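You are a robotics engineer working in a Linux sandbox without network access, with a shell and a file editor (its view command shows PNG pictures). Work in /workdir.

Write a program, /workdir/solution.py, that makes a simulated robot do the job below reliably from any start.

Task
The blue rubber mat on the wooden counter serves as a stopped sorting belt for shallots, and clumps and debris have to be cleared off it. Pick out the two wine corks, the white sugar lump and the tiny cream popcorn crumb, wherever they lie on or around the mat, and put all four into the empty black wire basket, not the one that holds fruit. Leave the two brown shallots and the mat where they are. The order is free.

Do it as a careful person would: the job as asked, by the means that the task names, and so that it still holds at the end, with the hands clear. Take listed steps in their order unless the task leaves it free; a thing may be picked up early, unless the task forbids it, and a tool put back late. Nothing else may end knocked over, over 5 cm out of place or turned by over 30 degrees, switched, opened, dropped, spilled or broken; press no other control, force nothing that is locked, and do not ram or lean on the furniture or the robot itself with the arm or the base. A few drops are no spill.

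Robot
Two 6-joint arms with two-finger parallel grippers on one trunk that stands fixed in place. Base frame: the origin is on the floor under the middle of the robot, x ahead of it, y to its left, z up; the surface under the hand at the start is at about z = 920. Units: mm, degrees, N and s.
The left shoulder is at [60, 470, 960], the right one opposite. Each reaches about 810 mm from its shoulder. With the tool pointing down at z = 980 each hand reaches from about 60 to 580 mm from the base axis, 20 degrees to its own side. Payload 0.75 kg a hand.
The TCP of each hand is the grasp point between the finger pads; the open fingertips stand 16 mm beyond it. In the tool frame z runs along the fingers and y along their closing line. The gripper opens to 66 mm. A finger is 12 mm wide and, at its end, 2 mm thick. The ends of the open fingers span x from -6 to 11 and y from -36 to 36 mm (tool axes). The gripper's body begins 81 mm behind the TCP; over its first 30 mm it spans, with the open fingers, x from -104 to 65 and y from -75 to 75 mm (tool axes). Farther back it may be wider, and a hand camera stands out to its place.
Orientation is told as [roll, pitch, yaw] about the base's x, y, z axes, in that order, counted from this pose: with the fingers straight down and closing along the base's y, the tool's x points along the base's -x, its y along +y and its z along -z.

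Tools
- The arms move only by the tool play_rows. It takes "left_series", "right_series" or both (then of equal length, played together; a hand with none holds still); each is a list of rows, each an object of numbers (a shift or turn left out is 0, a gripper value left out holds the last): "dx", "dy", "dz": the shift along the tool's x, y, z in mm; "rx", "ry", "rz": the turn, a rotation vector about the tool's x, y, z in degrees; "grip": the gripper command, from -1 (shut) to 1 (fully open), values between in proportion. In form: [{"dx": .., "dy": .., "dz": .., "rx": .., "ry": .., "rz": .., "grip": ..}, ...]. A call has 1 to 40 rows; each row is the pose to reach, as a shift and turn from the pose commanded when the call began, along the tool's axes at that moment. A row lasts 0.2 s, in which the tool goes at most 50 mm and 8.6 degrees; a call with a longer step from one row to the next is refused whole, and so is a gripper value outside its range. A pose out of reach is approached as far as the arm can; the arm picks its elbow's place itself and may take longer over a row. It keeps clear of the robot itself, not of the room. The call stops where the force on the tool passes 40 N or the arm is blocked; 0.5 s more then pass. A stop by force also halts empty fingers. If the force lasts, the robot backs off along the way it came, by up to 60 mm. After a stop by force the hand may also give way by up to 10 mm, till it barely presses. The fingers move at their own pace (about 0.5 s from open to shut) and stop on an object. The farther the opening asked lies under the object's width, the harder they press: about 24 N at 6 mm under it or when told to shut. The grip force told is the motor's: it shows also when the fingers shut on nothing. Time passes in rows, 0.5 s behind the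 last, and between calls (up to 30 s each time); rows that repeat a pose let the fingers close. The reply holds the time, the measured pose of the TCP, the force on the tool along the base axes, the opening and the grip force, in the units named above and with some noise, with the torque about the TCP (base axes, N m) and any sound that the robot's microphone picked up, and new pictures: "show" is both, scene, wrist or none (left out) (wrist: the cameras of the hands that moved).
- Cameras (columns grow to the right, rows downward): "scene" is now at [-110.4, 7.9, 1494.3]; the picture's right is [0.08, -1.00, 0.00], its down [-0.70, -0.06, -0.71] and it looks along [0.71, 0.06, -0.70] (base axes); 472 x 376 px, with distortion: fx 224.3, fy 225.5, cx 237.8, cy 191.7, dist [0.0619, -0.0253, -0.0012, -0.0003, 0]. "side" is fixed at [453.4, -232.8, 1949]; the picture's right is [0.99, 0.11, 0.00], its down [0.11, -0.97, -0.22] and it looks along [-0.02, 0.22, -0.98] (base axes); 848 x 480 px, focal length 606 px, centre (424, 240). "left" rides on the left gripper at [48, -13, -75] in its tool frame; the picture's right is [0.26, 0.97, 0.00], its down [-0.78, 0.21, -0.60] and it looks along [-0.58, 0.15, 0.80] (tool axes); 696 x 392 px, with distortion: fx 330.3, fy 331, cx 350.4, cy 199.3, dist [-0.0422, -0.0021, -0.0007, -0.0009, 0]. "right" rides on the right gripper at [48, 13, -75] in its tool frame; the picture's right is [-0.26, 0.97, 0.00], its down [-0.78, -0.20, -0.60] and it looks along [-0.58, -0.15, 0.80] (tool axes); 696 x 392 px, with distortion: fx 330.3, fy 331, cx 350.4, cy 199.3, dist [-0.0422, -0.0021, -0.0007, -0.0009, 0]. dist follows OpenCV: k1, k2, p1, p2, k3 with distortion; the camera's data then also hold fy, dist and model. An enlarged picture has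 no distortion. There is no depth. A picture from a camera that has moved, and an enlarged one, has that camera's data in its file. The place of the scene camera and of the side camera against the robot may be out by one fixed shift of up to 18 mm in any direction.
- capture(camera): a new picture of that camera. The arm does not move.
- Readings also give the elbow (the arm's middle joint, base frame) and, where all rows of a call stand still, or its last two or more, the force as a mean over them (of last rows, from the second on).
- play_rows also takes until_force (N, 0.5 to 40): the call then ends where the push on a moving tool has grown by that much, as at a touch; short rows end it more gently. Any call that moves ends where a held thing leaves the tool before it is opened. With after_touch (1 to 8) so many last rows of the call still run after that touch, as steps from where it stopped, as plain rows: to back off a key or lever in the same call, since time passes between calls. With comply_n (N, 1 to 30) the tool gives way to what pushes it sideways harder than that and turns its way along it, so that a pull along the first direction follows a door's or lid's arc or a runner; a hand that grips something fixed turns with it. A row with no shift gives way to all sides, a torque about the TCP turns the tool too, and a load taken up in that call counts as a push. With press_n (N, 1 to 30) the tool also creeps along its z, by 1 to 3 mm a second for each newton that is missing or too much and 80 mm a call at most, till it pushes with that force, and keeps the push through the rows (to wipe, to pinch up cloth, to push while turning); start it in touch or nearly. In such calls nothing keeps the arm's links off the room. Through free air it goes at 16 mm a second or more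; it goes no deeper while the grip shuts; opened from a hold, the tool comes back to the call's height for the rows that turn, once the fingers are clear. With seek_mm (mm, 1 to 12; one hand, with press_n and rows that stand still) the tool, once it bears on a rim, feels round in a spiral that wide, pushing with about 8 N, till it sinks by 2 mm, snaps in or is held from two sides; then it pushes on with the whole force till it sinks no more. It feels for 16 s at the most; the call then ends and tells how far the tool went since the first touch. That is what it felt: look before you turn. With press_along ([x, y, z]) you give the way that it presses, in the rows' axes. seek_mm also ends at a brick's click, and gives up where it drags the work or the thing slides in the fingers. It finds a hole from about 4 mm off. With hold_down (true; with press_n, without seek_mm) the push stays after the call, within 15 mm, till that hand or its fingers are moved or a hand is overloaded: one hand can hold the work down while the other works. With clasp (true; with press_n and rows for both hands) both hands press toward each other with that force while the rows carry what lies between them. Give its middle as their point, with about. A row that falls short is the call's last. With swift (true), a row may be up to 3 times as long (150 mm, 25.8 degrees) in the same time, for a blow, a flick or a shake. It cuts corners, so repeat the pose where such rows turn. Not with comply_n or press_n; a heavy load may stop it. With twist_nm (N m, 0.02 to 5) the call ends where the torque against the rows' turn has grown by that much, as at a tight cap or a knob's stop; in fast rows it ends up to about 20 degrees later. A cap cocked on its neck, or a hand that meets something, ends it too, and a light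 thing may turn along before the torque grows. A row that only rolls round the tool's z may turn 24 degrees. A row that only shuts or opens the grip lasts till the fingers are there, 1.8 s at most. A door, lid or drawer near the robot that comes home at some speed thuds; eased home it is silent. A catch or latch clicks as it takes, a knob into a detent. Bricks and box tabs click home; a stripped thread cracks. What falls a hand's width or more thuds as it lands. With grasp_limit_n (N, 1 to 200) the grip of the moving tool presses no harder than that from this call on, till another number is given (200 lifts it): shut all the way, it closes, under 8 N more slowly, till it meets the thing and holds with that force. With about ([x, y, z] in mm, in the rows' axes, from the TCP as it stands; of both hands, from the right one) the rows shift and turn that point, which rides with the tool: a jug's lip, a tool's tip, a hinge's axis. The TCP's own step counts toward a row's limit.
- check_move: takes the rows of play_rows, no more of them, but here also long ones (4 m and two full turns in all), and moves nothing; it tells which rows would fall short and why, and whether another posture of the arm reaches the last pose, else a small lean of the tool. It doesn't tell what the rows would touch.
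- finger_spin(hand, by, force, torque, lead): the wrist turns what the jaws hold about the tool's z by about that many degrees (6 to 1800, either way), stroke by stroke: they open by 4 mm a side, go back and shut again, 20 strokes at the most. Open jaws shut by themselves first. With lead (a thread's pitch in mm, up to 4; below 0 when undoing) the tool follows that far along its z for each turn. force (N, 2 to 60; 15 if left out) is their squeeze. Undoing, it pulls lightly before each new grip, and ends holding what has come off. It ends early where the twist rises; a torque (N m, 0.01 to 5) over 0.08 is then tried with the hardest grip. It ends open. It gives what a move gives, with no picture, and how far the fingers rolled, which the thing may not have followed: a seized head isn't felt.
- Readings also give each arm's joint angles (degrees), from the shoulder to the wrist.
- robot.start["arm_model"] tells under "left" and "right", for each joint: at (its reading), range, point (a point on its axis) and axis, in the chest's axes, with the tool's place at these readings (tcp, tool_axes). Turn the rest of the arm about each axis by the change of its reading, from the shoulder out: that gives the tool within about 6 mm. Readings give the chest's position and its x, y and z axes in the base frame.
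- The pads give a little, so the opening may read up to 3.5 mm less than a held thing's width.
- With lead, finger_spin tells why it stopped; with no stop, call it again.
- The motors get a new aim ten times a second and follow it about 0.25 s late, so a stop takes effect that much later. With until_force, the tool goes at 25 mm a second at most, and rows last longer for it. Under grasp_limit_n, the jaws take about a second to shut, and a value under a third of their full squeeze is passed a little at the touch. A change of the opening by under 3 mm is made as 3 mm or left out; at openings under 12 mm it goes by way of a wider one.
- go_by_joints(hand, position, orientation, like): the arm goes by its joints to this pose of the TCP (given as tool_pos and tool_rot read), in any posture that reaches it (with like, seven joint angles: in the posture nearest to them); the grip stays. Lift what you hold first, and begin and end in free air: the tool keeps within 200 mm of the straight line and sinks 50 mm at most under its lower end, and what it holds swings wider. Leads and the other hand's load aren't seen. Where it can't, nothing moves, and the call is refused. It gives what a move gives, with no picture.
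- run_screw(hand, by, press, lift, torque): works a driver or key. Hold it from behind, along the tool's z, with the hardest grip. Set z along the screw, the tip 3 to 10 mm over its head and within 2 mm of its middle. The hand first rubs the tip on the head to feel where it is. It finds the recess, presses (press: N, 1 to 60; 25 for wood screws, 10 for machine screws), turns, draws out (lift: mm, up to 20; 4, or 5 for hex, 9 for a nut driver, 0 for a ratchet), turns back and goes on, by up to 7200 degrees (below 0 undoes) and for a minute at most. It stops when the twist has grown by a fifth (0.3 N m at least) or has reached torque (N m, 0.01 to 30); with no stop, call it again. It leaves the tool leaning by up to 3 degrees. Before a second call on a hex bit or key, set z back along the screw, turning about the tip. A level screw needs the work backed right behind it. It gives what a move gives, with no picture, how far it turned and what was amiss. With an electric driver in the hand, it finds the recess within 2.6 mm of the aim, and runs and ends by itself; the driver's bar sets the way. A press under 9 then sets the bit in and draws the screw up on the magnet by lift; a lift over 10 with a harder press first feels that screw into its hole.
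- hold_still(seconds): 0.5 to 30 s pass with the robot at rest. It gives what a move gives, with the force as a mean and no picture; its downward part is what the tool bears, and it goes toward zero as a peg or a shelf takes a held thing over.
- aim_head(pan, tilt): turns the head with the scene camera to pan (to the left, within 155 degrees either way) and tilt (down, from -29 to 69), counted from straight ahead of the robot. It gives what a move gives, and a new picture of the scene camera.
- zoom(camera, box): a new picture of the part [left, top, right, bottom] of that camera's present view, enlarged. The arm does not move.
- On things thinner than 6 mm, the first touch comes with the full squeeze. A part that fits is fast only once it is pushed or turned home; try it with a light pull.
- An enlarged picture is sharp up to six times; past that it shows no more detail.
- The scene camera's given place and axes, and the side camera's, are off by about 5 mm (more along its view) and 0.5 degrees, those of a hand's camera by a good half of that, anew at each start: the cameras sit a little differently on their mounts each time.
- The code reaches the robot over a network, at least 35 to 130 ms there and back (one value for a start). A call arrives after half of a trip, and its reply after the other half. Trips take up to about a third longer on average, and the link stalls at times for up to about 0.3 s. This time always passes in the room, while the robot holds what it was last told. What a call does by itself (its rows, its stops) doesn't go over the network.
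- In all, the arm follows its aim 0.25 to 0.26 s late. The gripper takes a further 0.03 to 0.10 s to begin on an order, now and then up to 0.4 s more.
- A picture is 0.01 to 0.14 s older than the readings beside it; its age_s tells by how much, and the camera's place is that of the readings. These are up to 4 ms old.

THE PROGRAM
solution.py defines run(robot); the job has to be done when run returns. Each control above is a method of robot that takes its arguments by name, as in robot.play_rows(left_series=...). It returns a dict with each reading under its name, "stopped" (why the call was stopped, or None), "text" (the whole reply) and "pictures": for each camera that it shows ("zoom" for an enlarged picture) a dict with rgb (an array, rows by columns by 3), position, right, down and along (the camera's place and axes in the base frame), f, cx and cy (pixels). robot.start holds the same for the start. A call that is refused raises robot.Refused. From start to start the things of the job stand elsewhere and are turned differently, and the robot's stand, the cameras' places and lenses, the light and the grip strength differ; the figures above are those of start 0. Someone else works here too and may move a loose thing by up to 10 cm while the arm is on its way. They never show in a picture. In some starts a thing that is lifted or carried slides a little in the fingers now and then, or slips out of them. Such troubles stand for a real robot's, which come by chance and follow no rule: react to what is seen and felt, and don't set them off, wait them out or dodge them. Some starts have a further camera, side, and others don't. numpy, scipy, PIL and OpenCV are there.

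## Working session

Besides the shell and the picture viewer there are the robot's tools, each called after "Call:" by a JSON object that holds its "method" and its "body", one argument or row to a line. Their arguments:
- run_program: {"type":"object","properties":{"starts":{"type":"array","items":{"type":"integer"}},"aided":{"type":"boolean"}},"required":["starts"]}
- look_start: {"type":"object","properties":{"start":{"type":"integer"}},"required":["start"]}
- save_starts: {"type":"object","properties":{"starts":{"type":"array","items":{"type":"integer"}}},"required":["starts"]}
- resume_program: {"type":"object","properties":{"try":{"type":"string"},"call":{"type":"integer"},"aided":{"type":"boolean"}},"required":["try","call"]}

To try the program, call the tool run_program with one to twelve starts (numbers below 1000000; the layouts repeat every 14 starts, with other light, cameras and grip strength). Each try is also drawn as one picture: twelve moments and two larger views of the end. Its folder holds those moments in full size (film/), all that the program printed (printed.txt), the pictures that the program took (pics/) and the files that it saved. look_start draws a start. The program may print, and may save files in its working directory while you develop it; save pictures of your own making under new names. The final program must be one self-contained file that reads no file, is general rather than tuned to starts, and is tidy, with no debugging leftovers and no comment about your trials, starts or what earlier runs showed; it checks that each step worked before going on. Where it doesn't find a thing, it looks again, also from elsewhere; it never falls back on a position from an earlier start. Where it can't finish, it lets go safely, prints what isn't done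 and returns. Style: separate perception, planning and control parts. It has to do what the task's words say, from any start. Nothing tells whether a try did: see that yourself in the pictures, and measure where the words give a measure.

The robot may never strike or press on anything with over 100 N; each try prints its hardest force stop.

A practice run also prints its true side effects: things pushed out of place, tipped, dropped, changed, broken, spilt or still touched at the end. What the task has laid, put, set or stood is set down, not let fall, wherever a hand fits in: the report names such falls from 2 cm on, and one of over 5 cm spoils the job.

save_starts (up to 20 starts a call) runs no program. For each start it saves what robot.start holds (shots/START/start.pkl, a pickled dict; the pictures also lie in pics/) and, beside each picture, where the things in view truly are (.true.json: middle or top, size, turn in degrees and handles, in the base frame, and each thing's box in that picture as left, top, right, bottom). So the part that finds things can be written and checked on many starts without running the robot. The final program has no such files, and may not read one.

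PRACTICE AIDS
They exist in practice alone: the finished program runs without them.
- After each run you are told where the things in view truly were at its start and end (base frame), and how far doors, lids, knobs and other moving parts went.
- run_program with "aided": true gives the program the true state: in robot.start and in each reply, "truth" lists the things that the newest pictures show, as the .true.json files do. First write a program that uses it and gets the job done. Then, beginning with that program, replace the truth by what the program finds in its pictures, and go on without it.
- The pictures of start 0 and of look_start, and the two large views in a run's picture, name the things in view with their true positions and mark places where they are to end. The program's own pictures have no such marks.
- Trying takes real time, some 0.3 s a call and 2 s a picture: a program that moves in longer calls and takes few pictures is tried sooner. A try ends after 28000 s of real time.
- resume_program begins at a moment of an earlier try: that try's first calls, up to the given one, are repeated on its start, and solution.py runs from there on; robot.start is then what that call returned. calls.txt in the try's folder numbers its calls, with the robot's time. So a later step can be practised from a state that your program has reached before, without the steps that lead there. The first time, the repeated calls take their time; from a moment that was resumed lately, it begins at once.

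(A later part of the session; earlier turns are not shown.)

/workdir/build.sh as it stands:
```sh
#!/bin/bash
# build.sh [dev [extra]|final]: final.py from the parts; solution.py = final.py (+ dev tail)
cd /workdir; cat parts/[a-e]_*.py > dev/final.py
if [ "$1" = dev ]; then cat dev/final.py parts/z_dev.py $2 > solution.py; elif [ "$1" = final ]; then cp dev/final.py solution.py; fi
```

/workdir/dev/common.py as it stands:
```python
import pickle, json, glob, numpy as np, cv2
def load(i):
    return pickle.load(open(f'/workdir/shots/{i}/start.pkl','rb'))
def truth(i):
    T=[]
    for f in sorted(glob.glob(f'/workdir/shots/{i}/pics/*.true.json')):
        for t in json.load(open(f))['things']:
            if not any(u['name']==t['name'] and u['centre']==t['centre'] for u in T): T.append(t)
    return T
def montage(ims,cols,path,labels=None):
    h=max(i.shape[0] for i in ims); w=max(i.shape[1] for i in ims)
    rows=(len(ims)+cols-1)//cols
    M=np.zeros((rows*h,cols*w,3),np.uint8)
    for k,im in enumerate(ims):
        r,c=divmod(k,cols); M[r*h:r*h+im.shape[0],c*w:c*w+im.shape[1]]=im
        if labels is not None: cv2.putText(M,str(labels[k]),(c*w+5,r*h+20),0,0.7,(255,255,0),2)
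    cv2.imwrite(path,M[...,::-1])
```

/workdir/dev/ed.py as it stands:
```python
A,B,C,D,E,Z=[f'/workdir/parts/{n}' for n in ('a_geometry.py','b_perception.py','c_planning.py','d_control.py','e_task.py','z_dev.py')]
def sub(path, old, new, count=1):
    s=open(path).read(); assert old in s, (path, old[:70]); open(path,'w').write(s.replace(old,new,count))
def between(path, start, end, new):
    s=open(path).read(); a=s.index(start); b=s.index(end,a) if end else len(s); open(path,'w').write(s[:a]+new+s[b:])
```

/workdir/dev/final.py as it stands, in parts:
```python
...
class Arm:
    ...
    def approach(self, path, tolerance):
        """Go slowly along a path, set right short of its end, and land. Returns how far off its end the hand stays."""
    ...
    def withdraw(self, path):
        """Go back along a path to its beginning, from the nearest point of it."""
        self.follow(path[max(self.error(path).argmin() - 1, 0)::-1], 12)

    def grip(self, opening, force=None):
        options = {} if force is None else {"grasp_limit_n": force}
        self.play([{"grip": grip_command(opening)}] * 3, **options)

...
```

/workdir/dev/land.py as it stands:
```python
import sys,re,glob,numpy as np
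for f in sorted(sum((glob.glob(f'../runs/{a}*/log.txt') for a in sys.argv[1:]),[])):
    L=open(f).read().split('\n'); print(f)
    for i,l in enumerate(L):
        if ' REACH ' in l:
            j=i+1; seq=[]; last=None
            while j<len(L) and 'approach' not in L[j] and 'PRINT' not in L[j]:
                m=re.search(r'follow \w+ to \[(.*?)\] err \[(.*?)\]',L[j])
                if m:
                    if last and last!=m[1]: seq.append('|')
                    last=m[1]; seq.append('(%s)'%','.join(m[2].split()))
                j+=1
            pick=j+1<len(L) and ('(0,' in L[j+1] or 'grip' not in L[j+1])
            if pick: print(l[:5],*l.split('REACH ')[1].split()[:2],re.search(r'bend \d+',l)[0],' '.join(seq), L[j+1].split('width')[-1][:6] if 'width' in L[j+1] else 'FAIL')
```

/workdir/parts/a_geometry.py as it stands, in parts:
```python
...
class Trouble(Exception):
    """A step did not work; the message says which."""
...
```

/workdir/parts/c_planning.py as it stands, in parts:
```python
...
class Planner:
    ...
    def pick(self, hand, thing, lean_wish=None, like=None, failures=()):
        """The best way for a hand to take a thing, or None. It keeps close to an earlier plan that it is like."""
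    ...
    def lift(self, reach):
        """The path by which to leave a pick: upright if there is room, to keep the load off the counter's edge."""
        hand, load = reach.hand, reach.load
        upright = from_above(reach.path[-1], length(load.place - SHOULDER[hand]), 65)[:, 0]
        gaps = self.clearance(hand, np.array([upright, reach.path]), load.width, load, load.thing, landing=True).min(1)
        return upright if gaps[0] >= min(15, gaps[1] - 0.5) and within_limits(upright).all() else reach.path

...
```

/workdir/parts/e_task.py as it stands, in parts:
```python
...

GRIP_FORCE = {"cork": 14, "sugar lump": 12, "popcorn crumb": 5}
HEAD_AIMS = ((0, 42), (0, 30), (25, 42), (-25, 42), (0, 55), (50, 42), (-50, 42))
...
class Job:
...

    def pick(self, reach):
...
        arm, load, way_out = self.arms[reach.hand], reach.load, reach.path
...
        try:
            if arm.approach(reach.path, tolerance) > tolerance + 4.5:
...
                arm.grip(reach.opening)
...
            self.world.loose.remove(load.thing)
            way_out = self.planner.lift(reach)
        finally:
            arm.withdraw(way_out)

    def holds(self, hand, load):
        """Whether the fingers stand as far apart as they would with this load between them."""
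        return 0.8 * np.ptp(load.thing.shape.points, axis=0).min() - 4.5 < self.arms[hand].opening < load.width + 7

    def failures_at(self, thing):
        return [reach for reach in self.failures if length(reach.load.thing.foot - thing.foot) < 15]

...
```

Call:
{"method": "run_program", "body": {
  "starts": [64,3,1],
  "aided": true
}}

```text
start 64: the program ran to its end; ended at 1306 s after 721 calls; force stops 0; side effects: none; picture: runs/016_start64/film.png
truly, at the start (base frame, mm): wine cork middle [428.0, 76.0, 944.0], turned -148.0 degrees; mesh basket middle [655.0, -80.0, 973.0], turned -90.0 degrees; wine cork middle [600.0, 210.0, 944.0], turned 41.0 degrees; popcorn crumb middle [496.0, 248.0, 928.0], turned -78.0 degrees; sugar lump middle [678.0, 117.0, 929.0], turned 11.0 degrees; shallot middle [516.0, 327.0, 937.0], turned -90.0 degrees; drying mat middle [595.0, 225.0, 921.0], turned -90.0 degrees; apple middle [656.0, -376.0, 956.0], turned -95.0 degrees; apple middle [697.0, -441.0, 957.0], turned -87.0 degrees; fruit basket middle [705.0, -385.0, 988.0], turned -90.0 degrees
truly, at the end (base frame, mm): wine cork middle [427.0, 83.0, 944.0], turned -145.0 degrees; mesh basket middle [655.0, -80.0, 973.0], turned -90.0 degrees; wine cork middle [600.0, 210.0, 944.0], turned 41.0 degrees; popcorn crumb middle [511.0, 243.0, 928.0], turned -56.0 degrees; sugar lump middle [678.0, 117.0, 929.0], turned 11.0 degrees; drying mat middle [595.0, 225.0, 921.0], turned -90.0 degrees; shallot middle [516.0, 327.0, 937.0], turned -90.0 degrees; shallot middle [719.0, 331.0, 936.0], turned -90.0 degrees; apple middle [656.0, -376.0, 956.0], turned -95.0 degrees; apple middle [697.0, -441.0, 957.0], turned -87.0 degrees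; fruit basket middle [705.0, -385.0, 988.0], turned -90.0 degrees
truly, parts that move: peninsula cabinet top drawer slides from 0 (shut) to 434 (open) mm: 0 at the start, 0 to 0 on the way, 0 at the end
cpu 71 s, robot time 1306 s, calls 722

start 3: the program ran to its end; ended at 1343 s after 724 calls; force stops 0; side effects: none; picture: runs/016_start3/film.png
truly, at the start (base frame, mm): wine cork middle [592.0, 56.0, 944.0], turned -19.0 degrees; mesh basket middle [600.0, -108.0, 973.0], turned -178.0 degrees; wine cork middle [541.0, 195.0, 944.0], turned -65.0 degrees; popcorn crumb middle [487.0, 204.0, 928.0], turned 158.0 degrees; sugar lump middle [534.0, 80.0, 929.0], turned -13.0 degrees; shallot middle [500.0, 277.0, 937.0], turned -90.0 degrees; apple middle [640.0, -426.0, 956.0], turned -95.0 degrees; fruit basket middle [689.0, -435.0, 988.0], turned -90.0 degrees; apple middle [681.0, -491.0, 957.0], turned -87.0 degrees
truly, at the end (base frame, mm): wine cork middle [592.0, 56.0, 944.0], turned -19.0 degrees; mesh basket middle [600.0, -108.0, 973.0], turned -178.0 degrees; wine cork middle [541.0, 198.0, 944.0], turned -62.0 degrees; popcorn crumb middle [488.0, 184.0, 929.0], turned -88.0 degrees; sugar lump middle [534.0, 80.0, 929.0], turned -13.0 degrees; shallot middle [501.0, 277.0, 937.0], turned -90.0 degrees; drying mat middle [579.0, 175.0, 921.0], turned -90.0 degrees; shallot middle [704.0, 281.0, 936.0], turned -90.0 degrees; apple middle [640.0, -426.0, 956.0], turned -95.0 degrees; fruit basket middle [689.0, -435.0, 988.0], turned -90.0 degrees; apple middle [681.0, -491.0, 957.0], turned -87.0 degrees
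truly, parts that move: peninsula cabinet top drawer slides from 0 (shut) to 434 (open) mm: 0 at the start, 0 to 0 on the way, 0 at the end
cpu 80 s, robot time 1343 s, calls 725

start 1: the program ran to its end; ended at 1327 s after 707 calls; force stops 0; side effects: none; picture: runs/016_start1/film.png
truly, at the start (base frame, mm): wine cork middle [392.0, 209.0, 944.0], turned 3.0 degrees; mesh basket middle [560.0, -102.0, 973.0], turned -90.0 degrees; wine cork middle [635.0, 243.0, 944.0], turned -170.0 degrees; popcorn crumb middle [379.0, 145.0, 928.0], turned -158.0 degrees; sugar lump middle [535.0, 141.0, 929.0], turned -24.0 degrees; shallot middle [421.0, 305.0, 937.0], turned -90.0 degrees; apple middle [561.0, -398.0, 956.0], turned -95.0 degrees; apple middle [602.0, -463.0, 957.0], turned -87.0 degrees; fruit basket middle [610.0, -407.0, 988.0], turned -90.0 degrees; drying mat middle [500.0, 203.0, 921.0], turned -90.0 degrees; apple middle [619.0, -356.0, 959.0], turned -72.0 degrees; orange middle [664.0, -415.0, 961.0], turned -91.0 degrees; shallot middle [624.0, 309.0, 936.0], turned -90.0 degrees
truly, at the end (base frame, mm): wine cork middle [394.0, 208.0, 944.0], turned 2.0 degrees; mesh basket middle [560.0, -102.0, 973.0], turned -90.0 degrees; wine cork middle [636.0, 242.0, 944.0], turned -170.0 degrees; popcorn crumb middle [383.0, 112.0, 928.0], turned 41.0 degrees; sugar lump middle [536.0, 140.0, 929.0], turned -24.0 degrees; shallot middle [422.0, 304.0, 937.0], turned -90.0 degrees; drying mat middle [501.0, 202.0, 921.0], turned -90.0 degrees; shallot middle [625.0, 308.0, 936.0], turned -90.0 degrees; apple middle [561.0, -398.0, 956.0], turned -95.0 degrees; apple middle [602.0, -463.0, 957.0], turned -87.0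 degrees; fruit basket middle [610.0, -407.0, 988.0], turned -90.0 degrees; apple middle [619.0, -356.0, 959.0], turned -72.0 degrees; orange middle [664.0, -415.0, 961.0], turned -91.0 degrees
cpu 61 s, robot time 1326 s, calls 708
```

```bash
cd /workdir; for s in 64 3 1; do echo == $s; grep -h "TRIAL\|\] T \|STOPPED\|Error" runs/016_start$s/log.txt | cut -c14-200 | sed 's/mid in tool \[[^]]*\]//; s/corner fwd.side.up//'; done
```

```text
== 64
TRIAL 36 popco lean 38 off 0 F 5 rel 140 tilt 0  [-2.6  1.   3. ]  WIDTH 14.3 f 6.5 moved [-0.5  0.9] after 14.3
TRIAL 58 popco lean 16 off 0 F 5 rel 140 tilt 0  [-4.6  0.4  3.9]  WIDTH 14.3 f 6.1 moved [-3.6  0.2] after 13.3
TRIAL 81 popco lean 38 off 0 F 10 rel 39 tilt 0  [-2.9  0.9  3.6]  WIDTH 13.9 f 7.9 moved [-1.5  3.3] after 13.9
STOPPED stopped in row 7 (left hand): the held thing left the tool; the commanded pose is now the measured one [-7.4, 5.2, -3.8] [-0.3, -0.5, 0.8]
TRIAL 104 popco lean 16 off 0 F 10 rel 40 tilt 0  [-4.   0.6  3.1]  WIDTH 13.8 f 9.1 moved [ 12.3 -17.3] SLIP
TRIAL 125 popco lean 38 off 0 F 5 rel 146 tilt 0  [-3.1  0.7  3.6]  WIDTH 10.7 f 7.0 moved [-2.7  0.7] after 10.7
TRIAL 148 popco lean 16 off 0 F 5 rel 34 tilt 0  [-4.4 -0.6  2.9]  WIDTH 13.4 f 5.5 moved [0.1 1. ] after 13.4
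TRIAL 171 popco lean 39 off 0 F 10 rel 34 tilt 0  [-2.9 -0.5  3.3]  WIDTH 13.2 f 7.5 moved [-0.5  2.2] after 13.2
STOPPED stopped in row 9 (left hand): the held thing left the tool; the commanded pose is now the measured one [8.8, -3.2, 3.5] [0.8, 0.0, -0.3]
TRIAL 197 popco lean 16 off 0 F 10 rel 146 tilt 0  [-5.2  0.5  2.5]  WIDTH 13.2 f 9.2 moved [17.7  4.9] SLIP
STOPPED stopped in row 7 (left hand): the held thing left the tool; the commanded pose is now the measured one [-8.0, 2.1, -3.2] [0.2, 0.0, -0.1]
TRIAL 213 popco lean 34 off 0 F 5 rel 133 tilt 0  [-2.4  0.   2.6]  WIDTH 13.7 f 5.6 moved [15.  14.1] SLIP
TRIAL 234 popco lean 16 off 0 F 5 rel 134 tilt 0  [-3.8 -0.9  3.8]  WIDTH 13.6 f 7.3 moved [-1.9 -0.6] after 13.6
TRIAL 258 popco lean 38 off 0 F 10 rel 134 tilt 0  [-3.5  0.4  3.3]  WIDTH 13.7 f 7.6 moved [0. 0.] after 13.7
STOPPED stopped in row 9 (left hand): the held thing left the tool; the commanded pose is now the measured one [6.4, -2.8, 3.1] [0.1, -0.4, -0.1]
TRIAL 280 popco lean 16 off 0 F 10 rel 134 tilt 0  [-4.3  0.3  3.4]  WIDTH 13.6 f 9.2 moved [ 8.6 -2.5] SLIP
TRIAL 297 popco lean 39 off 0 F 5 rel 151 tilt 0  [-3.7 -1.   3.9]  WIDTH 10.6 f 6.6 moved [-2.1  0.7] after 10.6
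TRIAL 319 popco lean 16 off 0 F 5 rel 151 tilt 0  [-3.5  0.1  3.9]  WIDTH 13.3 f 5.7 moved [ 1.  -0.3] after 13.3
TRIAL 343 popco lean 39 off 0 F 10 rel 152 tilt 0  [-3.  -0.2  4.2]  WIDTH 10.2 f 12.0 moved [-4.9  1. ] after 10.2
TRIAL 365 popco lean 16 off 0 F 10 rel 152 tilt 0  [-4.8 -0.3  2.5]  WIDTH 10.2 f 14.1 moved [-4.4  0.8] after 10.1
TRIAL 387 popco lean 39 off 0 F 5 rel 129 tilt 0  [-1.9 -0.1  3.1]  WIDTH 9.4 f 4.0 moved [-3.5 -0.7] after 9.4
TRIAL 412 popco lean 16 off 0 F 5 rel 128 tilt 0  [-4.7 -0.3  3.4]  WIDTH 13.4 f 3.5 moved [-2.6 -1.5] after 13.4
TRIAL 435 popco lean 39 off 0 F 10 rel 128 tilt 0  [-2.8  1.1  2.5]  WIDTH 8.2 f 16.7 moved [-13.9  -0.1] after 8.4
TRIAL 458 popco lean 16 off 0 F 10 rel 53 tilt 0  [-5.9 -0.8  3.1]  WIDTH 8.6 f 12.8 moved [-2.2  0.4] after 8.6
TRIAL 480 popco lean 39 off 0 F 5 rel 140 tilt 0  [-3.   0.2  2.8]  WIDTH 13.9 f 6.2 moved [-2.  -0.1] after 13.9
TRIAL 502 popco lean 16 off 0 F 5 rel 140 tilt 0  [-4.7 -0.6  4.5]  WIDTH 13.9 f 6.3 moved [-1.1  1.9] after 13.8
TRIAL 527 popco lean 39 off 0 F 10 rel 140 tilt 0  [-1.9 -1.2  4.9]  WIDTH 13.6 f 9.5 moved [-0.1  1. ] after 13.6
TRIAL 549 popco lean 16 off 0 F 10 rel 140 tilt 0  [-4.8  0.3  2.4]  WIDTH 13.7 f 8.4 moved [ 0.1 -1. ] after 13.7
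TRIAL 573 popco lean 39 off 0 F 5 rel 179 tilt 0  [-3.6  0.2  2.7]  WIDTH 10.4 f 7.1 moved [-0.3  1.4] after 10.4
TRIAL 596 popco lean 16 off 0 F 5 rel 90 tilt 0  [-5.1  1.   5. ]  WIDTH 8.5 f 18.0 moved [0.5 0.8] after 8.5
TRIAL 619 popco lean 39 off 0 F 10 rel 180 tilt 0  [-2.3 -0.1  4.1]  WIDTH 9.8 f 15.4 moved [0.2 2.2] after 9.8
TRIAL 641 popco lean 16 off 0 F 10 rel 90 tilt 0  [-4.5 -1.1  3.2]  WIDTH 8.6 f 13.9 moved [-1.4 -0.3] after 8.6
TRIAL 664 cork lean 10 off 0 F 14 rel 10 tilt 0  [-5.2 -0.  17.5]  WIDTH 20.9 f 12.6 moved [-3.6  0.5] after 20.9
TRIAL 686 cork lean 42 off 0 F 14 rel 10 tilt 0  [-2.8 -1.1 15.9]  WIDTH 21.0 f 12.1 moved [-0.7  0.7] after 21.0
TRIAL 708 cork lean 50 off 0 F 14 rel 176 tilt 0  [-2.   0.3 15.9]  WIDTH 20.9 f 11.8 moved [-2.1  2.4] after 20.9
== 3
TRIAL 39 popco lean 39 off 0 F 5 rel 139 tilt 0  [-1.7 -0.6  4. ]  WIDTH 14.6 f 4.4 moved [-0.9 -1.8] after 14.6
TRIAL 61 popco lean 16 off 0 F 5 rel 41 tilt 0  [-4.3 -0.1  3.4]  WIDTH 14.2 f 6.5 moved [-0.6  1.3] after 14.2
STOPPED stopped in row 1 (left hand): the held thing left the tool; the commanded pose is now the measured one [-2.6, 3.3, -1.8] [-0.7, -0.8, 0.3]
TRIAL 83 popco lean 39 off 0 F 10 rel 139 tilt 0  [-3.  -0.5  3.8]  WIDTH 14.0 f 9.3 moved [ 0.6 -8.9] SLIP
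TRIAL 101 popco lean 16 off 0 F 10 rel 140 tilt 90  [-4.8  0.3  3. ]  WIDTH 13.1 f 8.4 moved [-0.  1.] after 13.0
TRIAL 123 popco lean 38 off 0 F 5 rel 33 tilt 90  [-2.7  0.7  2.3]  WIDTH 8.8 f 11.4 moved [-1.7  1. ] after 8.8
TRIAL 145 popco lean 16 off 0 F 5 rel 146 tilt 90  [-5.1  0.   3.6]  WIDTH 10.1 f 8.0 moved [2.3 1.9] after 10.1
TRIAL 167 popco lean 38 off 0 F 10 rel 33 tilt 90  [-2.8 -0.3  3.4]  WIDTH 8.6 f 13.3 moved [-5.4  0.5] after 8.6
TRIAL 192 popco lean 16 off 0 F 10 rel 146 tilt 90  [-5.7 -0.5  2.3]  WIDTH 9.5 f 13.9 moved [2.9 1.2] after 9.5
TRIAL 214 popco lean 39 off 0 F 5 rel 45 tilt 90  [-2.8  0.   3.7]  WIDTH 8.6 f 16.3 moved [-3.4 -1.1] after 8.6
TRIAL 236 popco lean 17 off 0 F 5 rel 136 tilt 90  [-3.6 -0.4  3.3]  WIDTH 9.7 f 5.7 moved [0. 0.] after 9.7
TRIAL 259 popco lean 38 off 0 F 10 rel 45 tilt 90  [-2.2  0.4  3.2]  WIDTH 8.5 f 18.9 moved [-1.5  1.3] after 8.5
TRIAL 281 popco lean 16 off 0 F 10 rel 135 tilt 90  [-3.9 -0.2  4.4]  WIDTH 9.2 f 15.2 moved [-0.8  0.7] after 9.2
TRIAL 303 popco lean 39 off 0 F 5 rel 152 tilt 90  [-3.5 -0.7  3.9]  WIDTH 9.7 f 5.9 moved [2.2 0.2] after 9.7
TRIAL 326 popco lean 16 off 0 F 5 rel 28 tilt 90  [-5.1 -0.1  3.6]  WIDTH 9.7 f 6.7 moved [ 2.  -0.9] after 9.9
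TRIAL 348 popco lean 38 off 0 F 10 rel 29 tilt 90  [-2.8 -0.5  3.7]  WIDTH 9.2 f 13.5 moved [-0.6  0.8] after 9.2
TRIAL 370 popco lean 16 off 0 F 10 rel 29 tilt 90  [-4.4 -1.2  3.7]  WIDTH 9.2 f 14.7 moved [ 1.4 -0.2] after 9.2
TRIAL 395 popco lean 38 off 0 F 5 rel 52 tilt 90  [-3.8  1.5  3. ]  WIDTH 9.5 f 6.7 moved [-1.2  0.7] after 9.5
TRIAL 417 popco lean 18 off 0 F 5 rel 130 tilt 90  [-5.1  0.4  3.9]  WIDTH 13.1 f 6.5 moved [2.8 0.6] after 13.1
TRIAL 439 popco lean 39 off 0 F 10 rel 51 tilt 90  [-2.8  0.7  4.1]  WIDTH 9.0 f 13.2 moved [-2.6  2.5] after 9.0
TRIAL 463 popco lean 17 off 0 F 10 rel 130 tilt 90  [-4.1  1.   4.2]  WIDTH 8.8 f 10.7 moved [-0.8  0.6] after 8.8
TRIAL 486 popco lean 39 off 0 F 5 rel 39 tilt 90  [-3.2  0.4  2.1]  WIDTH 9.4 f 10.1 moved [ 0.8 -0.6] after 9.2
TRIAL 509 popco lean 17 off 0 F 5 rel 141 tilt 90  [-4.3  0.6  3.6]  WIDTH 9.5 f 3.5 moved [ 1.9 -2.3] after 9.5
TRIAL 531 popco lean 38 off 0 F 10 rel 140 tilt 90  [-2.2 -0.7  4. ]  WIDTH 8.5 f 15.2 moved [-0.8 -0.6] after 8.6
TRIAL 554 popco lean 16 off 0 F 10 rel 139 tilt 90  [-4.9 -0.   2.7]  WIDTH 9.0 f 8.6 moved [ 3.1 -0.4] after 9.0
TRIAL 576 popco lean 39 off 0 F 5 rel 179 tilt 90  [-3.6  0.6  3. ]  WIDTH 9.4 f 4.5 moved [-2. -1.] after 9.4
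TRIAL 598 popco lean 16 off 0 F 5 rel 180 tilt 90  [-3.7 -0.2  4.4]  WIDTH 8.5 f 17.7 moved [-2.   0.1] after 8.5
TRIAL 621 popco lean 38 off 0 F 10 rel 180 tilt 90  [-3.8 -0.1  3. ]  WIDTH 8.5 f 16.1 moved [0. 0.] after 8.5
TRIAL 645 popco lean 16 off 0 F 10 rel 179 tilt 90  [-4.4  0.3  1.6]  WIDTH 8.8 f 11.3 moved [-0. -1.] after 8.8
TRIAL 667 cork lean 10 off 0 F 14 rel 122 tilt 0  [-4.7  0.3 19.1]  WIDTH 20.9 f 12.0 moved [ 1.4 -0.3] after 20.9
TRIAL 689 cork lean 43 off 0 F 14 rel 122 tilt 0  [-2.7 -0.3 15.2]  WIDTH 20.5 f 14.5 moved [-1.4  0.3] after 20.9
TRIAL 711 cork lean 50 off 0 F 14 rel 110 tilt 0  [-2.   0.1 15.7]  WIDTH 20.9 f 11.7 moved [-2.   2.3] after 20.9
== 1
TRIAL 36 popco lean 39 off 0 F 5 rel 42 tilt 0  [-3.   0.2  3.9]  WIDTH 14.1 f 7.3 moved [-0.9  1.8] after 14.1
TRIAL 59 popco lean 16 off 0 F 5 rel 141 tilt 0  [-4.2  0.2  3.3]  WIDTH 14.3 f 6.2 moved [0.1 2.2] after 14.3
TRIAL 81 popco lean 39 off 0 F 10 rel 138 tilt 0  [-2.3 -0.6  3.7]  WIDTH 13.9 f 8.6 moved [-1.7 -1.1] after 13.9
TRIAL 103 popco lean 16 off 0 F 10 rel 141 tilt 0  [-3.6 -0.2  3. ]  WIDTH 14.1 f 8.5 moved [-2.2 -0. ] after 14.1
TRIAL 126 popco lean 36 off 0 F 5 rel 154 tilt 0  [-3.4  0.   3.8]  WIDTH 11.0 f 7.2 moved [4.9 1.2] after 11.0
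TRIAL 148 popco lean 15 off 0 F 5 rel 34 tilt 0  [-4.8 -0.4  3.4]  WIDTH 14.3 f 4.3 moved [-1.5  1.6] after 14.3
TRIAL 170 popco lean 38 off 0 F 10 rel 144 tilt 0  [-3.3 -0.3  3.4]  WIDTH 0.0 f 26.1 moved [-19.4  -7. ] 
TRIAL 185 popco lean 16 off 0 F 10 rel 34 tilt 0  [-4.6 -0.5  2.5]  WIDTH 13.9 f 9.1 moved [0.5 2.2] after 13.9
TRIAL 207 popco lean 39 off 0 F 5 rel 133 tilt 0  [-3.  -0.1  4.4]  WIDTH 14.1 f 6.8 moved [ 1. -1.] after 14.1
TRIAL 229 popco lean 16 off 0 F 5 rel 47 tilt 0  [-4.7 -0.8  3.9]  WIDTH 14.1 f 6.9 moved [-1.  1.] after 14.1
TRIAL 253 popco lean 39 off 0 F 10 rel 133 tilt 0  [-2.4 -0.7  3.7]  WIDTH 8.6 f 14.4 moved [-0.9 -1.1] after 8.6
TRIAL 276 popco lean 16 off 0 F 10 rel 46 tilt 0  [-3.8 -0.8  4.8]  WIDTH 9.0 f 9.7 moved [-8.6  2.5] after 8.8
TRIAL 300 popco lean 39 off 0 F 5 rel 151 tilt 0  [-2.7  0.9  3. ]  WIDTH 11.0 f 7.2 moved [-2.9  0.6] after 11.0
TRIAL 322 popco lean 16 off 0 F 5 rel 151 tilt 0  [-5.1 -0.2  3.7]  WIDTH 14.3 f 4.7 moved [-1.  -0.3] after 14.3
TRIAL 345 popco lean 39 off 0 F 10 rel 151 tilt 0  [-3.8 -0.7  3.8]  WIDTH 10.8 f 7.9 moved [ 3.2 -0. ] after 10.8
TRIAL 368 popco lean 16 off 0 F 10 rel 152 tilt 0  [-4.5 -0.1  4.1]  WIDTH 10.6 f 11.9 moved [-1.4  0. ] after 10.6
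TRIAL 390 popco lean 38 off 0 F 5 rel 51 tilt 0  [-3.9  0.6  2.7]  WIDTH 9.2 f 6.1 moved [-0.1 -1. ] after 9.2
TRIAL 412 popco lean 16 off 0 F 5 rel 52 tilt 0  [-4.4  0.   3.2]  WIDTH 7.7 f 25.4 moved [-1.7 -1.1] after 7.7
TRIAL 434 popco lean 39 off 0 F 10 rel 127 tilt 0  [-2.6  0.8  3.6]  WIDTH 7.9 f 21.3 moved [-6.1 -0.6] after 7.7
TRIAL 456 popco lean 16 off 0 F 10 rel 52 tilt 0  [-4.7  0.3  3.4]  WIDTH 0.0 f 26.0 moved [24.9  2.9] 
TRIAL 471 popco lean 38 off 0 F 5 rel 39 tilt 0  [-2.9 -0.2  4. ]  WIDTH 13.9 f 5.7 moved [-0.7 -2.1] after 13.9
TRIAL 493 popco lean 16 off 0 F 5 rel 40 tilt 0  [-5.   0.4  3.1]  WIDTH 14.1 f 6.6 moved [-0.6 -2.1] after 13.9
TRIAL 515 popco lean 39 off 0 F 10 rel 40 tilt 0  [-2.1 -0.1  4.1]  WIDTH 13.4 f 9.4 moved [-0.8 -1.2] after 13.4
TRIAL 537 popco lean 16 off 0 F 10 rel 40 tilt 0  [-4.3 -0.1  3.4]  WIDTH 13.9 f 7.7 moved [-1.2  0.8] after 13.4
TRIAL 559 popco lean 38 off 0 F 5 rel 1 tilt 0  [-3.  -0.3  4.2]  WIDTH 10.8 f 7.0 moved [0. 0.] after 10.8
TRIAL 581 popco lean 16 off 0 F 5 rel 180 tilt 0  [-4.7 -0.1  3. ]  WIDTH 11.2 f 5.0 moved [1.4 0.1] after 11.0
TRIAL 605 popco lean 39 off 0 F 10 rel 0 tilt 0  [-2.6 -0.2  3.7]  WIDTH 10.3 f 13.1 moved [-0.8  0.7] after 10.3
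TRIAL 627 popco lean 16 off 0 F 10 rel 180 tilt 0  [-5.  -1.3  3.1]  WIDTH 10.6 f 10.1 moved [0. 0.] after 10.6
TRIAL 649 cork lean 10 off 0 F 14 rel 49 tilt 0  [-4.8 -0.2 18. ]  WIDTH 20.9 f 12.0 moved [2.2 0.4] after 20.9
TRIAL 671 cork lean 42 off 0 F 14 rel 54 tilt 0  [-2.5  0.6 15.7]  WIDTH 20.9 f 11.3 moved [-0.5  0.8] after 20.9
TRIAL 693 cork lean 50 off 0 F 14 rel 61 tilt 0  [-1.9 -0.9 15.6]  WIDTH 20.9 f 11.9 moved [-0.9 -0.4] after 20.9
```

```bash
cd /workdir/dev
python3 - <<'E'
from ed import *
sub(E,'"popcorn crumb": 10}','"popcorn crumb": 5}')
between(E,'    def pick(self, reach):','    def holds','''    def pick(self, reach):
        """Take a thing. A hold across its corners may twist out, so other sides are tried first."""
        arm, load, way_out = self.arms[reach.hand], reach.load, reach.path
        kind, tolerance = load.thing.kind, 1 + 0.06 * load.thing.shape.height
        try:
            if arm.approach(reach.path, tolerance) > tolerance + 4.5:
                raise Trouble(f"something holds the {reach.hand} hand back from the {kind}")
            arm.grip(0, GRIP_FORCE[kind])
            width = arm.opening
            across_corners = width > load.width + 1.2 and len(self.failures_at(load.thing)) < 3
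            if across_corners or not self.holds(reach.hand, load):
                arm.grip(reach.opening)
                raise Trouble(f"no sure hold of the {kind}, with the fingers {width:.0f} mm apart")
            self.loads[reach.hand] = replace(load, width=width + 1)
            self.world.loose.remove(load.thing)
            way_out = self.planner.lift(reach)
        finally:
            arm.withdraw(way_out)

''')
E
cd /workdir; ./build.sh dev; python3 -c "import solution"; grep "approach\|REACH\|lift" runs/014_start60/log.txt | cut -c1-170
```

```text
[109  179.4] REACH left popco(385,138 y0 s0.79) yaw -53 lean 31 open 37 bend 102 cost 0.6 tcp [384.2 139.7 942. ]
[111  183.5] approach left err [ 0.5 -0.5  1.2] joints [-0.1 -0.1 -0.   0.3 -0.2 -0.5] force [-8.7, 8.1, 3.9]
[112  185.9] lift upright
[117  194.6] REACH left popco(434,-132 y3 s0.79) yaw -49 lean 41 open 26 bend 30 cost 4.0 tcp [ 431.5 -128.3  942.8]
[120  201.2] approach left err [ 0.  -0.4  1.7] joints [-0.1 -0.2  0.3  0.4 -0.4  0. ] force [5.7, -10.3, 7.5]
[136  233.0] REACH left sugar(384,207 y117 s0.94) yaw -62 lean 33 open 44 bend 109 cost 0.9 tcp [383.1 208.7 942. ]
[139  238.3] approach left err [ 1.  -0.8  0.9] joints [-0.   0.  -0.1 -0.1 -0.2  0.1] force [6.5, -5.0, 11.6]
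[140  241.2] lift upright
[145  250.4] REACH left sugar(406,-156 y114 s0.94) yaw -65 lean 42 open 30 bend 30 cost 4.9 tcp [ 403.3 -152.7  945.2]
[148  256.6] approach left err [-0.7  1.1  1.9] joints [ 0.1 -0.5  0.6 -0.4 -0.1  0.4] force [15.8, -26.6, 1.3]
[164  288.6] REACH left cork(425,75 y0 s0.95) yaw -100 lean 10 open 48 bend 41 cost 0.6 tcp [424.1  72.5 949.3]
[166  292.8] approach left err [-1.1  0.5 -0.8] joints [-0.  -0.2  0.5 -0.  -0.2 -0.1] force [17.7, -15.6, 2.5]
[167  294.9] lift upright
[172  301.8] REACH left cork(311,53 y40 s0.95) yaw -60 lean 10 open 34 bend 72 cost 0.2 tcp [312.1  50.3 950.3]
[174  305.4] approach left err [-0.8  0.4  1.6] joints [ 0.  -0.2  0.1 -0.2  0.1  0.1] force [-7.6, 10.4, -2.7]
[185  323.9] REACH right cork(310,53 y40 s0.94) yaw 9 lean 32 open 46 bend 40 cost 1.3 tcp [312.2  53.2 950.3]
[187  328.2] approach right err [0.3 0.1 0.4] joints [-0.1 -0.1  0.1  0.2 -0.2 -0. ] force [-1.2, 2.7, 5.1]
[188  330.4] lift upright
[193  338.2] REACH right cork(393,-99 y79 s0.94) yaw 48 lean 30 open 34 bend 85 cost 0.5 tcp [395.  -97.5 951.7]
[195  343.3] approach right err [-0.2 -1.  -0.1] joints [-0.1 -0.  -0.1  0.4  0.4  0.3] force [-0.2, -0.2, 5.3]
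[210  368.0] REACH left cork(467,118 y0 s0.95) yaw -41 lean 15 open 48 bend 60 cost 0.0 tcp [468.9 116.1 949.8]
[212  372.1] approach left err [ 1.9 -2.1  1.4] joints [-0.1  0.3 -0.7  0.1  0.1 -0.3] force [-13.2, 11.1, -2.0]
[213  374.3] lift upright
[218  380.9] REACH left cork(312,52 y161 s0.95) yaw -60 lean 15 open 34 bend 78 cost 0.2 tcp [313.3  49.7 950.8]
[220  384.4] approach left err [ 1.2 -0.4  2.7] joints [ 0.  -0.1 -0.4  0.1  0.3  0.3] force [-8.0, 14.3, -3.0]
[231  403.2] REACH right cork(312,55 y161 s0.94) yaw 9 lean 33 open 46 bend 41 cost 1.3 tcp [313.9  55.5 950.3]
[234  408.4] approach right err [ 0.1 -0.5 -1.7] joints [ 0.   0.1  0.2 -0.2 -0.1 -0. ] force [-0.9, -0.5, 5.0]
[235  410.6] lift upright
[240  418.7] REACH right cork(429,-90 y174 s0.94) yaw 22 lean 26 open 34 bend 69 cost 4.0 tcp [431.9 -89.2 952.2]
[243  425.2] approach right err [ 1.1  0.9 -1.2] joints [-0.1  0.2 -0.   0.  -0.4  0.2] force [10.4, 12.8, -1.6]
```

Call:
{"method": "run_program", "body": {
  "starts": [78,72,74,75,83,70]
}}

```text
start 78: the program ran to its end; ended at 396 s after 226 calls; force stops 0; side effects: none; picture: runs/017_start78/film.png
truly, at the start (base frame, mm): wine cork middle [428.0, 76.0, 944.0], turned -148.0 degrees; mesh basket middle [655.0, -80.0, 973.0], turned -90.0 degrees; wine cork middle [600.0, 210.0, 944.0], turned 41.0 degrees; popcorn crumb middle [496.0, 248.0, 928.0], turned -78.0 degrees; sugar lump middle [678.0, 117.0, 929.0], turned 11.0 degrees; shallot middle [516.0, 327.0, 937.0], turned -90.0 degrees; apple middle [656.0, -376.0, 956.0], turned -95.0 degrees; drying mat middle [595.0, 225.0, 921.0], turned -90.0 degrees; apple middle [697.0, -441.0, 957.0], turned -87.0 degrees; fruit basket middle [705.0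, -385.0, 988.0], turned -90.0 degrees
truly, at the end (base frame, mm): wine cork middle [687.0, -87.0, 945.0], turned -180.0 degrees; mesh basket middle [655.0, -80.0, 973.0], turned -90.0 degrees; wine cork middle [650.0, -31.0, 945.0], turned 31.0 degrees; sugar lump middle [664.0, -51.0, 930.0], turned -44.0 degrees; shallot middle [516.0, 327.0, 937.0], turned -90.0 degrees
truly, parts that move: peninsula cabinet top drawer slides from 0 (shut) to 434 (open) mm: 0 at the start, 0 to 0 on the way, 0 at the end
[227] Done: both corks, the sugar lump and the popcorn crumb are in the basket.
cpu 30 s, robot time 396 s, calls 227

start 72: the program ran to its end; ended at 365 s after 213 calls; force stops 0; side effects: none; picture: runs/017_start72/film.png
truly, at the start (base frame, mm): wine cork middle [462.0, 19.0, 944.0], turned -151.0 degrees; mesh basket middle [695.0, -166.0, 973.0], turned -93.0 degrees; wine cork middle [568.0, 128.0, 944.0], turned 25.0 degrees; sugar lump middle [666.0, 183.0, 929.0], turned 115.0 degrees; shallot middle [546.0, 227.0, 937.0], turned -90.0 degrees; apple middle [686.0, -476.0, 956.0], turned -95.0 degrees
truly, at the end (base frame, mm): wine cork middle [731.0, -200.0, 945.0], turned 175.0 degrees; mesh basket middle [695.0, -166.0, 973.0], turned -93.0 degrees; wine cork middle [706.0, -119.0, 945.0], turned 6.0 degrees; sugar lump middle [721.0, -170.0, 930.0], turned 98.0 degrees; shallot middle [546.0, 227.0, 937.0], turned -90.0 degrees
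truly, parts that move: peninsula cabinet top drawer slides from 0 (shut) to 434 (open) mm: 0 at the start, 0 to 0 on the way, 0 at the end
[214] Done: both corks, the sugar lump and the popcorn crumb are in the basket.
cpu 28 s, robot time 364 s, calls 214

start 74: the program ran to its end; ended at 335 s after 196 calls; force stops 0; side effects: none; picture: runs/017_start74/film.png
truly, at the start (base frame, mm): wine cork middle [422.0, 86.0, 944.0], turned -72.0 degrees; mesh basket middle [403.0, -115.0, 973.0], turned 173.0 degrees; wine cork middle [464.0, 128.0, 944.0], turned 57.0 degrees; popcorn crumb middle [382.0, 150.0, 928.0], turned 87.0 degrees; sugar lump middle [381.0, 218.0, 929.0], turned -152.0 degrees; apple middle [492.0, -426.0, 956.0], turned -95.0 degrees; shallot middle [352.0, 277.0, 937.0], turned -90.0 degrees; fruit basket middle [541.0, -435.0, 988.0], turned -90.0 degrees; apple middle [533.0, -491.0, 957.0], turned -87.0 degrees; apple middle [550.0, -384.0, 959.0], turned -72.0 degrees; drying mat middle [431.0, 175.0, 921.0], turned -90.0 degrees; orange middle [595.0, -443.0, 961.0], turned -91.0 degrees; shallot middle [555.0, 281.0, 936.0], turned -90.0 degrees
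truly, at the end (base frame, mm): wine cork middle [490.0, -156.0, 945.0], turned -72.0 degrees; mesh basket middle [472.0, -137.0, 973.0], turned 173.0 degrees; wine cork middle [444.0, -157.0, 945.0], turned 2.0 degrees; popcorn crumb middle [495.0, -120.0, 929.0], turned 38.0 degrees; sugar lump middle [456.0, -116.0, 930.0], turned -142.0 degrees; apple middle [492.0, -426.0, 956.0], turned -95.0 degrees; shallot middle [352.0, 277.0, 937.0], turned -90.0 degrees; fruit basket middle [541.0, -435.0, 988.0], turned -90.0 degrees; apple middle [533.0, -491.0, 957.0], turned -87.0 degrees; apple middle [550.0, -384.0, 959.0], turned -72.0 degrees; orange middle [595.0, -443.0, 961.0], turned -91.0 degrees; drying mat middle [431.0, 175.0, 921.0], turned -90.0 degrees; shallot middle [555.0, 281.0, 936.0], turned -90.0 degrees
truly, parts that move: peninsula cabinet top drawer slides from 0 (shut) to 434 (open) mm: 0 at the start, 0 to 0 on the way, 0 at the end
[197] Done: both corks, the sugar lump and the popcorn crumb are in the basket.
cpu 27 s, robot time 335 s, calls 197

start 75: the program ran to its end; ended at 417 s after 243 calls; force stops 0; side effects: none; picture: runs/017_start75/film.png
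truly, at the start (base frame, mm): wine cork middle [485.0, 278.0, 944.0], turned -133.0 degrees; mesh basket middle [602.0, -30.0, 973.0], turned -90.0 degrees; wine cork middle [618.0, 129.0, 944.0], turned -7.0 degrees; popcorn crumb middle [573.0, 224.0, 928.0], turned -141.0 degrees; sugar lump middle [574.0, 134.0, 929.0], turned -104.0 degrees; shallot middle [463.0, 377.0, 937.0], turned -90.0 degrees; drying mat middle [542.0, 275.0, 921.0], turned -90.0 degrees; apple middle [603.0, -326.0, 956.0], turned -95.0 degrees; apple middle [644.0, -391.0, 957.0], turned -87.0 degrees; fruit basket middle [652.0, -335.0, 988.0], turned -90.0 degrees
truly, at the end (base frame, mm): wine cork middle [596.0, 18.0, 945.0], turned -164.0 degrees; mesh basket middle [602.0, -30.0, 973.0], turned -90.0 degrees; wine cork middle [634.0, -60.0, 945.0], turned -24.0 degrees; popcorn crumb middle [608.0, 2.0, 929.0], turned -130.0 degrees; sugar lump middle [627.0, -26.0, 930.0], turned -160.0 degrees; shallot middle [463.0, 377.0, 937.0], turned -90.0 degrees; drying mat middle [542.0, 275.0, 921.0], turned -90.0 degrees; apple middle [603.0, -326.0, 956.0], turned -95.0 degrees; apple middle [644.0, -391.0, 957.0], turned -87.0 degrees
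truly, parts that move: peninsula cabinet top drawer slides from 0 (shut) to 434 (open) mm: 0 at the start, 0 to 0 on the way, 0 at the end
[244] Done: both corks, the sugar lump and the popcorn crumb are in the basket.
cpu 33 s, robot time 417 s, calls 244

start 83: the program ran to its end; ended at 407 s after 231 calls; force stops 0; side effects: none; picture: runs/017_start83/film.png
truly, at the start (base frame, mm): wine cork middle [406.0, 230.0, 944.0], turned 94.0 degrees; mesh basket middle [534.0, -59.0, 973.0], turned -179.0 degrees; wine cork middle [562.0, 316.0, 944.0], turned 111.0 degrees; popcorn crumb middle [512.0, 299.0, 928.0], turned 108.0 degrees; sugar lump middle [551.0, 132.0, 929.0], turned -115.0 degrees; shallot middle [471.0, 331.0, 937.0], turned -90.0 degrees; apple middle [611.0, -372.0, 956.0], turned -95.0 degrees; drying mat middle [550.0, 229.0, 921.0], turned -90.0 degrees; apple middle [652.0, -437.0, 957.0], turned -87.0 degrees; fruit basket middle [660.0, -381.0, 988.0], turned -90.0 degrees; apple middle [669.0, -330.0, 959.0], turned -72.0 degrees
truly, at the end (base frame, mm): wine cork middle [539.0, -88.0, 945.0], turned 78.0 degrees; mesh basket middle [534.0, -59.0, 973.0], turned -179.0 degrees; wine cork middle [541.0, -20.0, 945.0], turned 93.0 degrees; sugar lump middle [562.0, -55.0, 930.0], turned -129.0 degrees; shallot middle [471.0, 331.0, 937.0], turned -90.0 degrees; apple middle [611.0, -372.0, 956.0], turned -95.0 degrees; apple middle [652.0, -437.0, 957.0], turned -87.0 degrees; fruit basket middle [660.0, -381.0, 988.0], turned -90.0 degrees; drying mat middle [550.0, 229.0, 921.0], turned -90.0 degrees
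truly, parts that move: peninsula cabinet top drawer slides from 0 (shut) to 434 (open) mm: 0 at the start, 0 to 0 on the way, 0 at the end
[85] Setback: no sure hold of the popcorn crumb, with the fingers 15 mm apart.
[232] Done: both corks, the sugar lump and the popcorn crumb are in the basket.
cpu 30 s, robot time 406 s, calls 232

start 70: the program ran to its end; ended at 412 s after 237 calls; force stops 0; side effects: none; picture: runs/017_start70/film.png
truly, at the start (base frame, mm): wine cork middle [330.0, 129.0, 944.0], turned -112.0 degrees; mesh basket middle [508.0, -125.0, 973.0], turned 87.0 degrees; wine cork middle [569.0, 147.0, 944.0], turned -166.0 degrees; popcorn crumb middle [367.0, 99.0, 928.0], turned 31.0 degrees; sugar lump middle [385.0, 190.0, 929.0], turned 48.0 degrees; apple middle [481.0, -426.0, 956.0], turned -95.0 degrees; shallot middle [341.0, 277.0, 937.0], turned -90.0 degrees; fruit basket middle [530.0, -435.0, 988.0], turned -90.0 degrees; apple middle [522.0, -491.0, 957.0], turned -87.0 degrees; apple middle [539.0, -384.0, 959.0], turned -72.0 degrees; drying mat middle [420.0, 175.0, 921.0], turned -90.0 degrees; orange middle [584.0, -443.0, 961.0], turned -91.0 degrees; shallot middle [544.0, 281.0, 936.0], turned -90.0 degrees
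truly, at the end (base frame, mm): wine cork middle [477.0, -145.0, 935.0], turned 93.0 degrees; mesh basket middle [508.0, -125.0, 973.0], turned 88.0 degrees; wine cork middle [525.0, -152.0, 945.0], turned 133.0 degrees; popcorn crumb middle [530.0, -110.0, 929.0], turned 40.0 degrees; sugar lump middle [492.0, -109.0, 930.0], turned 39.0 degrees; shallot middle [341.0, 277.0, 937.0], turned -90.0 degrees; apple middle [481.0, -426.0, 956.0], turned -95.0 degrees; fruit basket middle [530.0, -435.0, 988.0], turned -90.0 degrees; apple middle [522.0, -491.0, 957.0], turned -87.0 degrees; apple middle [539.0, -384.0, 959.0], turned -72.0 degrees; orange middle [584.0, -443.0, 961.0], turned -91.0 degrees; shallot middle [544.0, 281.0, 936.0], turned -90.0 degrees; drying mat middle [420.0, 175.0, 921.0], turned -90.0 degrees
truly, parts that move: peninsula cabinet top drawer slides from 0 (shut) to 434 (open) mm: 0 at the start, 0 to 0 on the way, 0 at the end
[58] Setback: no sure hold of the popcorn crumb, with the fingers 14 mm apart.
[238] Done: both corks, the sugar lump and the popcorn crumb are in the basket.
cpu 28 s, robot time 412 s, calls 238
```

```bash
cd /workdir/dev; export OMP_NUM_THREADS=1 OPENBLAS_NUM_THREADS=1; cat > last.py <<'E'
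# last.py RUN: crop of the last wrist picture (the look into the basket) of each try
import sys,glob,json,numpy as np,cv2,re,os
from common import montage
ims=[];lab=[]
for d in sorted(glob.glob(f'/workdir/runs/{sys.argv[1]}_start*'),key=lambda d:int(d.split('start')[1])):
    f=sorted(glob.glob(d+'/pics/*_left.png')+glob.glob(d+'/pics/*_right.png'),key=lambda f:int(os.path.basename(f).split('_')[0]))[-1]
    im=cv2.imread(f)[:260,200:500,::-1]
    ims.append(cv2.resize(np.ascontiguousarray(im),None,fx=1.5,fy=1.5,interpolation=cv2.INTER_CUBIC)); lab.append(d.split('start')[1])
montage(ims,3 if len(ims)<=6 else 4,'/workdir/dev/view/m.png',lab)
E
python3 last.py 017; cd ..; grep -v follow runs/017_start70/log.txt | grep "REACH\|approach\|grip\|lift\|STORED\|SOUND" | cut -c1-170 | tail -32; grep -h lift runs/017*/log.txt | awk '{print $NF}' | sort | uniq -c; python3 dev/land.py 017 2>/dev/null | tail -20
```

```text
[134  228.0] grip right (39.3,) width 39.2 force 0.1
[139  236.8] see_basket STORED popco(523,-110 y1 s0.83) sugar(485,-108 y127 s0.78)
[148  250.7] REACH left cork(559,147 y0 s0.92) yaw -32 lean 21 open 48 bend 42 cost 0.0 tcp [557.3 147.6 958.3]
[150  255.1] approach left err [1.  0.5 1.3] joints [ 0.1 -0.  -0.1 -0.1 -0.   0.1] force [-18.0, 10.8, -3.8]
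[151  257.8] grip left (0, 14) width 21.1 force 12.4
[151  257.8] lift upright
[156  265.4] REACH left cork(288,52 y149 s0.92) yaw -63 lean 21 open 34 bend 82 cost 0.1 tcp [287.   53.6 959.3]
[158  268.8] approach left err [ 1.4 -0.1  0.4] joints [ 0.   0.  -0.1  0.3 -0.2 -0.1] force [0.2, 1.2, 7.7]
[159  270.2] grip left (34.1,) width 34.0 force 0.1
[169  287.9] REACH right cork(289,54 y149 s0.95) yaw 66 lean 18 open 48 bend 47 cost 0.0 tcp [288.4  53.1 958.4]
[171  292.2] approach right err [2. 1. 1.] joints [-0.1  0.2 -0.5 -0.1  0.1 -0.2] force [-9.1, -17.8, -2.4]
[172  294.8] grip right (0, 14) width 21.1 force 12.0
[172  294.8] lift upright
[177  303.3] REACH right cork(517,-151 y119 s0.95) yaw 37 lean 19 open 34 bend 52 cost 0.3 tcp [ 516.  -151.8  959.4]
[180  309.6] approach right err [0.9 0.4 0.1] joints [ 0.   0.1 -0.1 -0.2 -0.2  0. ] force [8.9, 3.2, 12.4]
[181  311.0] grip right (34.1,) width 34.0 force 0.0
[186  320.1] see_basket STORED cork(519,-152 y119 s0.87) popco(522,-110 y1 s0.83) sugar(487,-107 y124 s0.79)
[195  334.5] REACH left cork*(327,214 y87 s0.90) yaw -92 lean 7 open 48 bend 85 cost 0.5 tcp [326.9 212.2 948.3]
[197  338.7] approach left err [-1.   0.  -1.7] joints [ 0.   0.1  0.2 -0.3 -0.   0.2] force [-1.1, 0.8, 5.1]
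[198  341.3] grip left (0, 14) width 21.1 force 11.6
[198  341.3] lift upright
[203  347.9] REACH left cork*(288,52 y121 s0.90) yaw -59 lean 7 open 34 bend 67 cost 0.1 tcp [288.6  50.3 949.4]
[205  351.5] approach left err [-0.2  0.6 -2.5] joints [ 0.   0.2  0.1  0.   0.  -0.1] force [1.8, -5.1, 6.6]
[206  352.9] grip left (34.1,) width 34.0 force 0.0
[216  371.0] REACH right cork*(286,54 y121 s0.91) yaw 119 lean 24 open 49 bend 38 cost 0.8 tcp [287.6  52.1 948.2]
[218  375.2] approach right err [ 0.8 -0.2 -1.4] joints [-0.1  0.3 -0.3  0.2  0.3 -0.2] force [-4.7, -7.9, 0.8]
[219  377.8] grip right (0, 14) width 21.1 force 12.3
[219  377.8] lift upright
[224  388.3] REACH right cork*(470,-146 y4 s0.91) yaw 3 lean 11 open 34 bend 52 cost 4.4 tcp [ 470.5 -146.4  953.9]
[229  396.9] approach right err [-0.4  0.1  0. ] joints [ 0.   0.2 -0.4  0.1  0.5 -0. ] force [-17.2, -12.2, -4.2]
[230  399.2] grip right (34.1,) width 34.0 force 0.1
[235  408.1] see_basket STORED popco(523,-111 y1 s0.86) cork(519,-152 y119 s0.85) cork*(469,-146 y4 s0.83) sugar(485,-108 y127 s0.78)
      3 BACK
     39 upright
```

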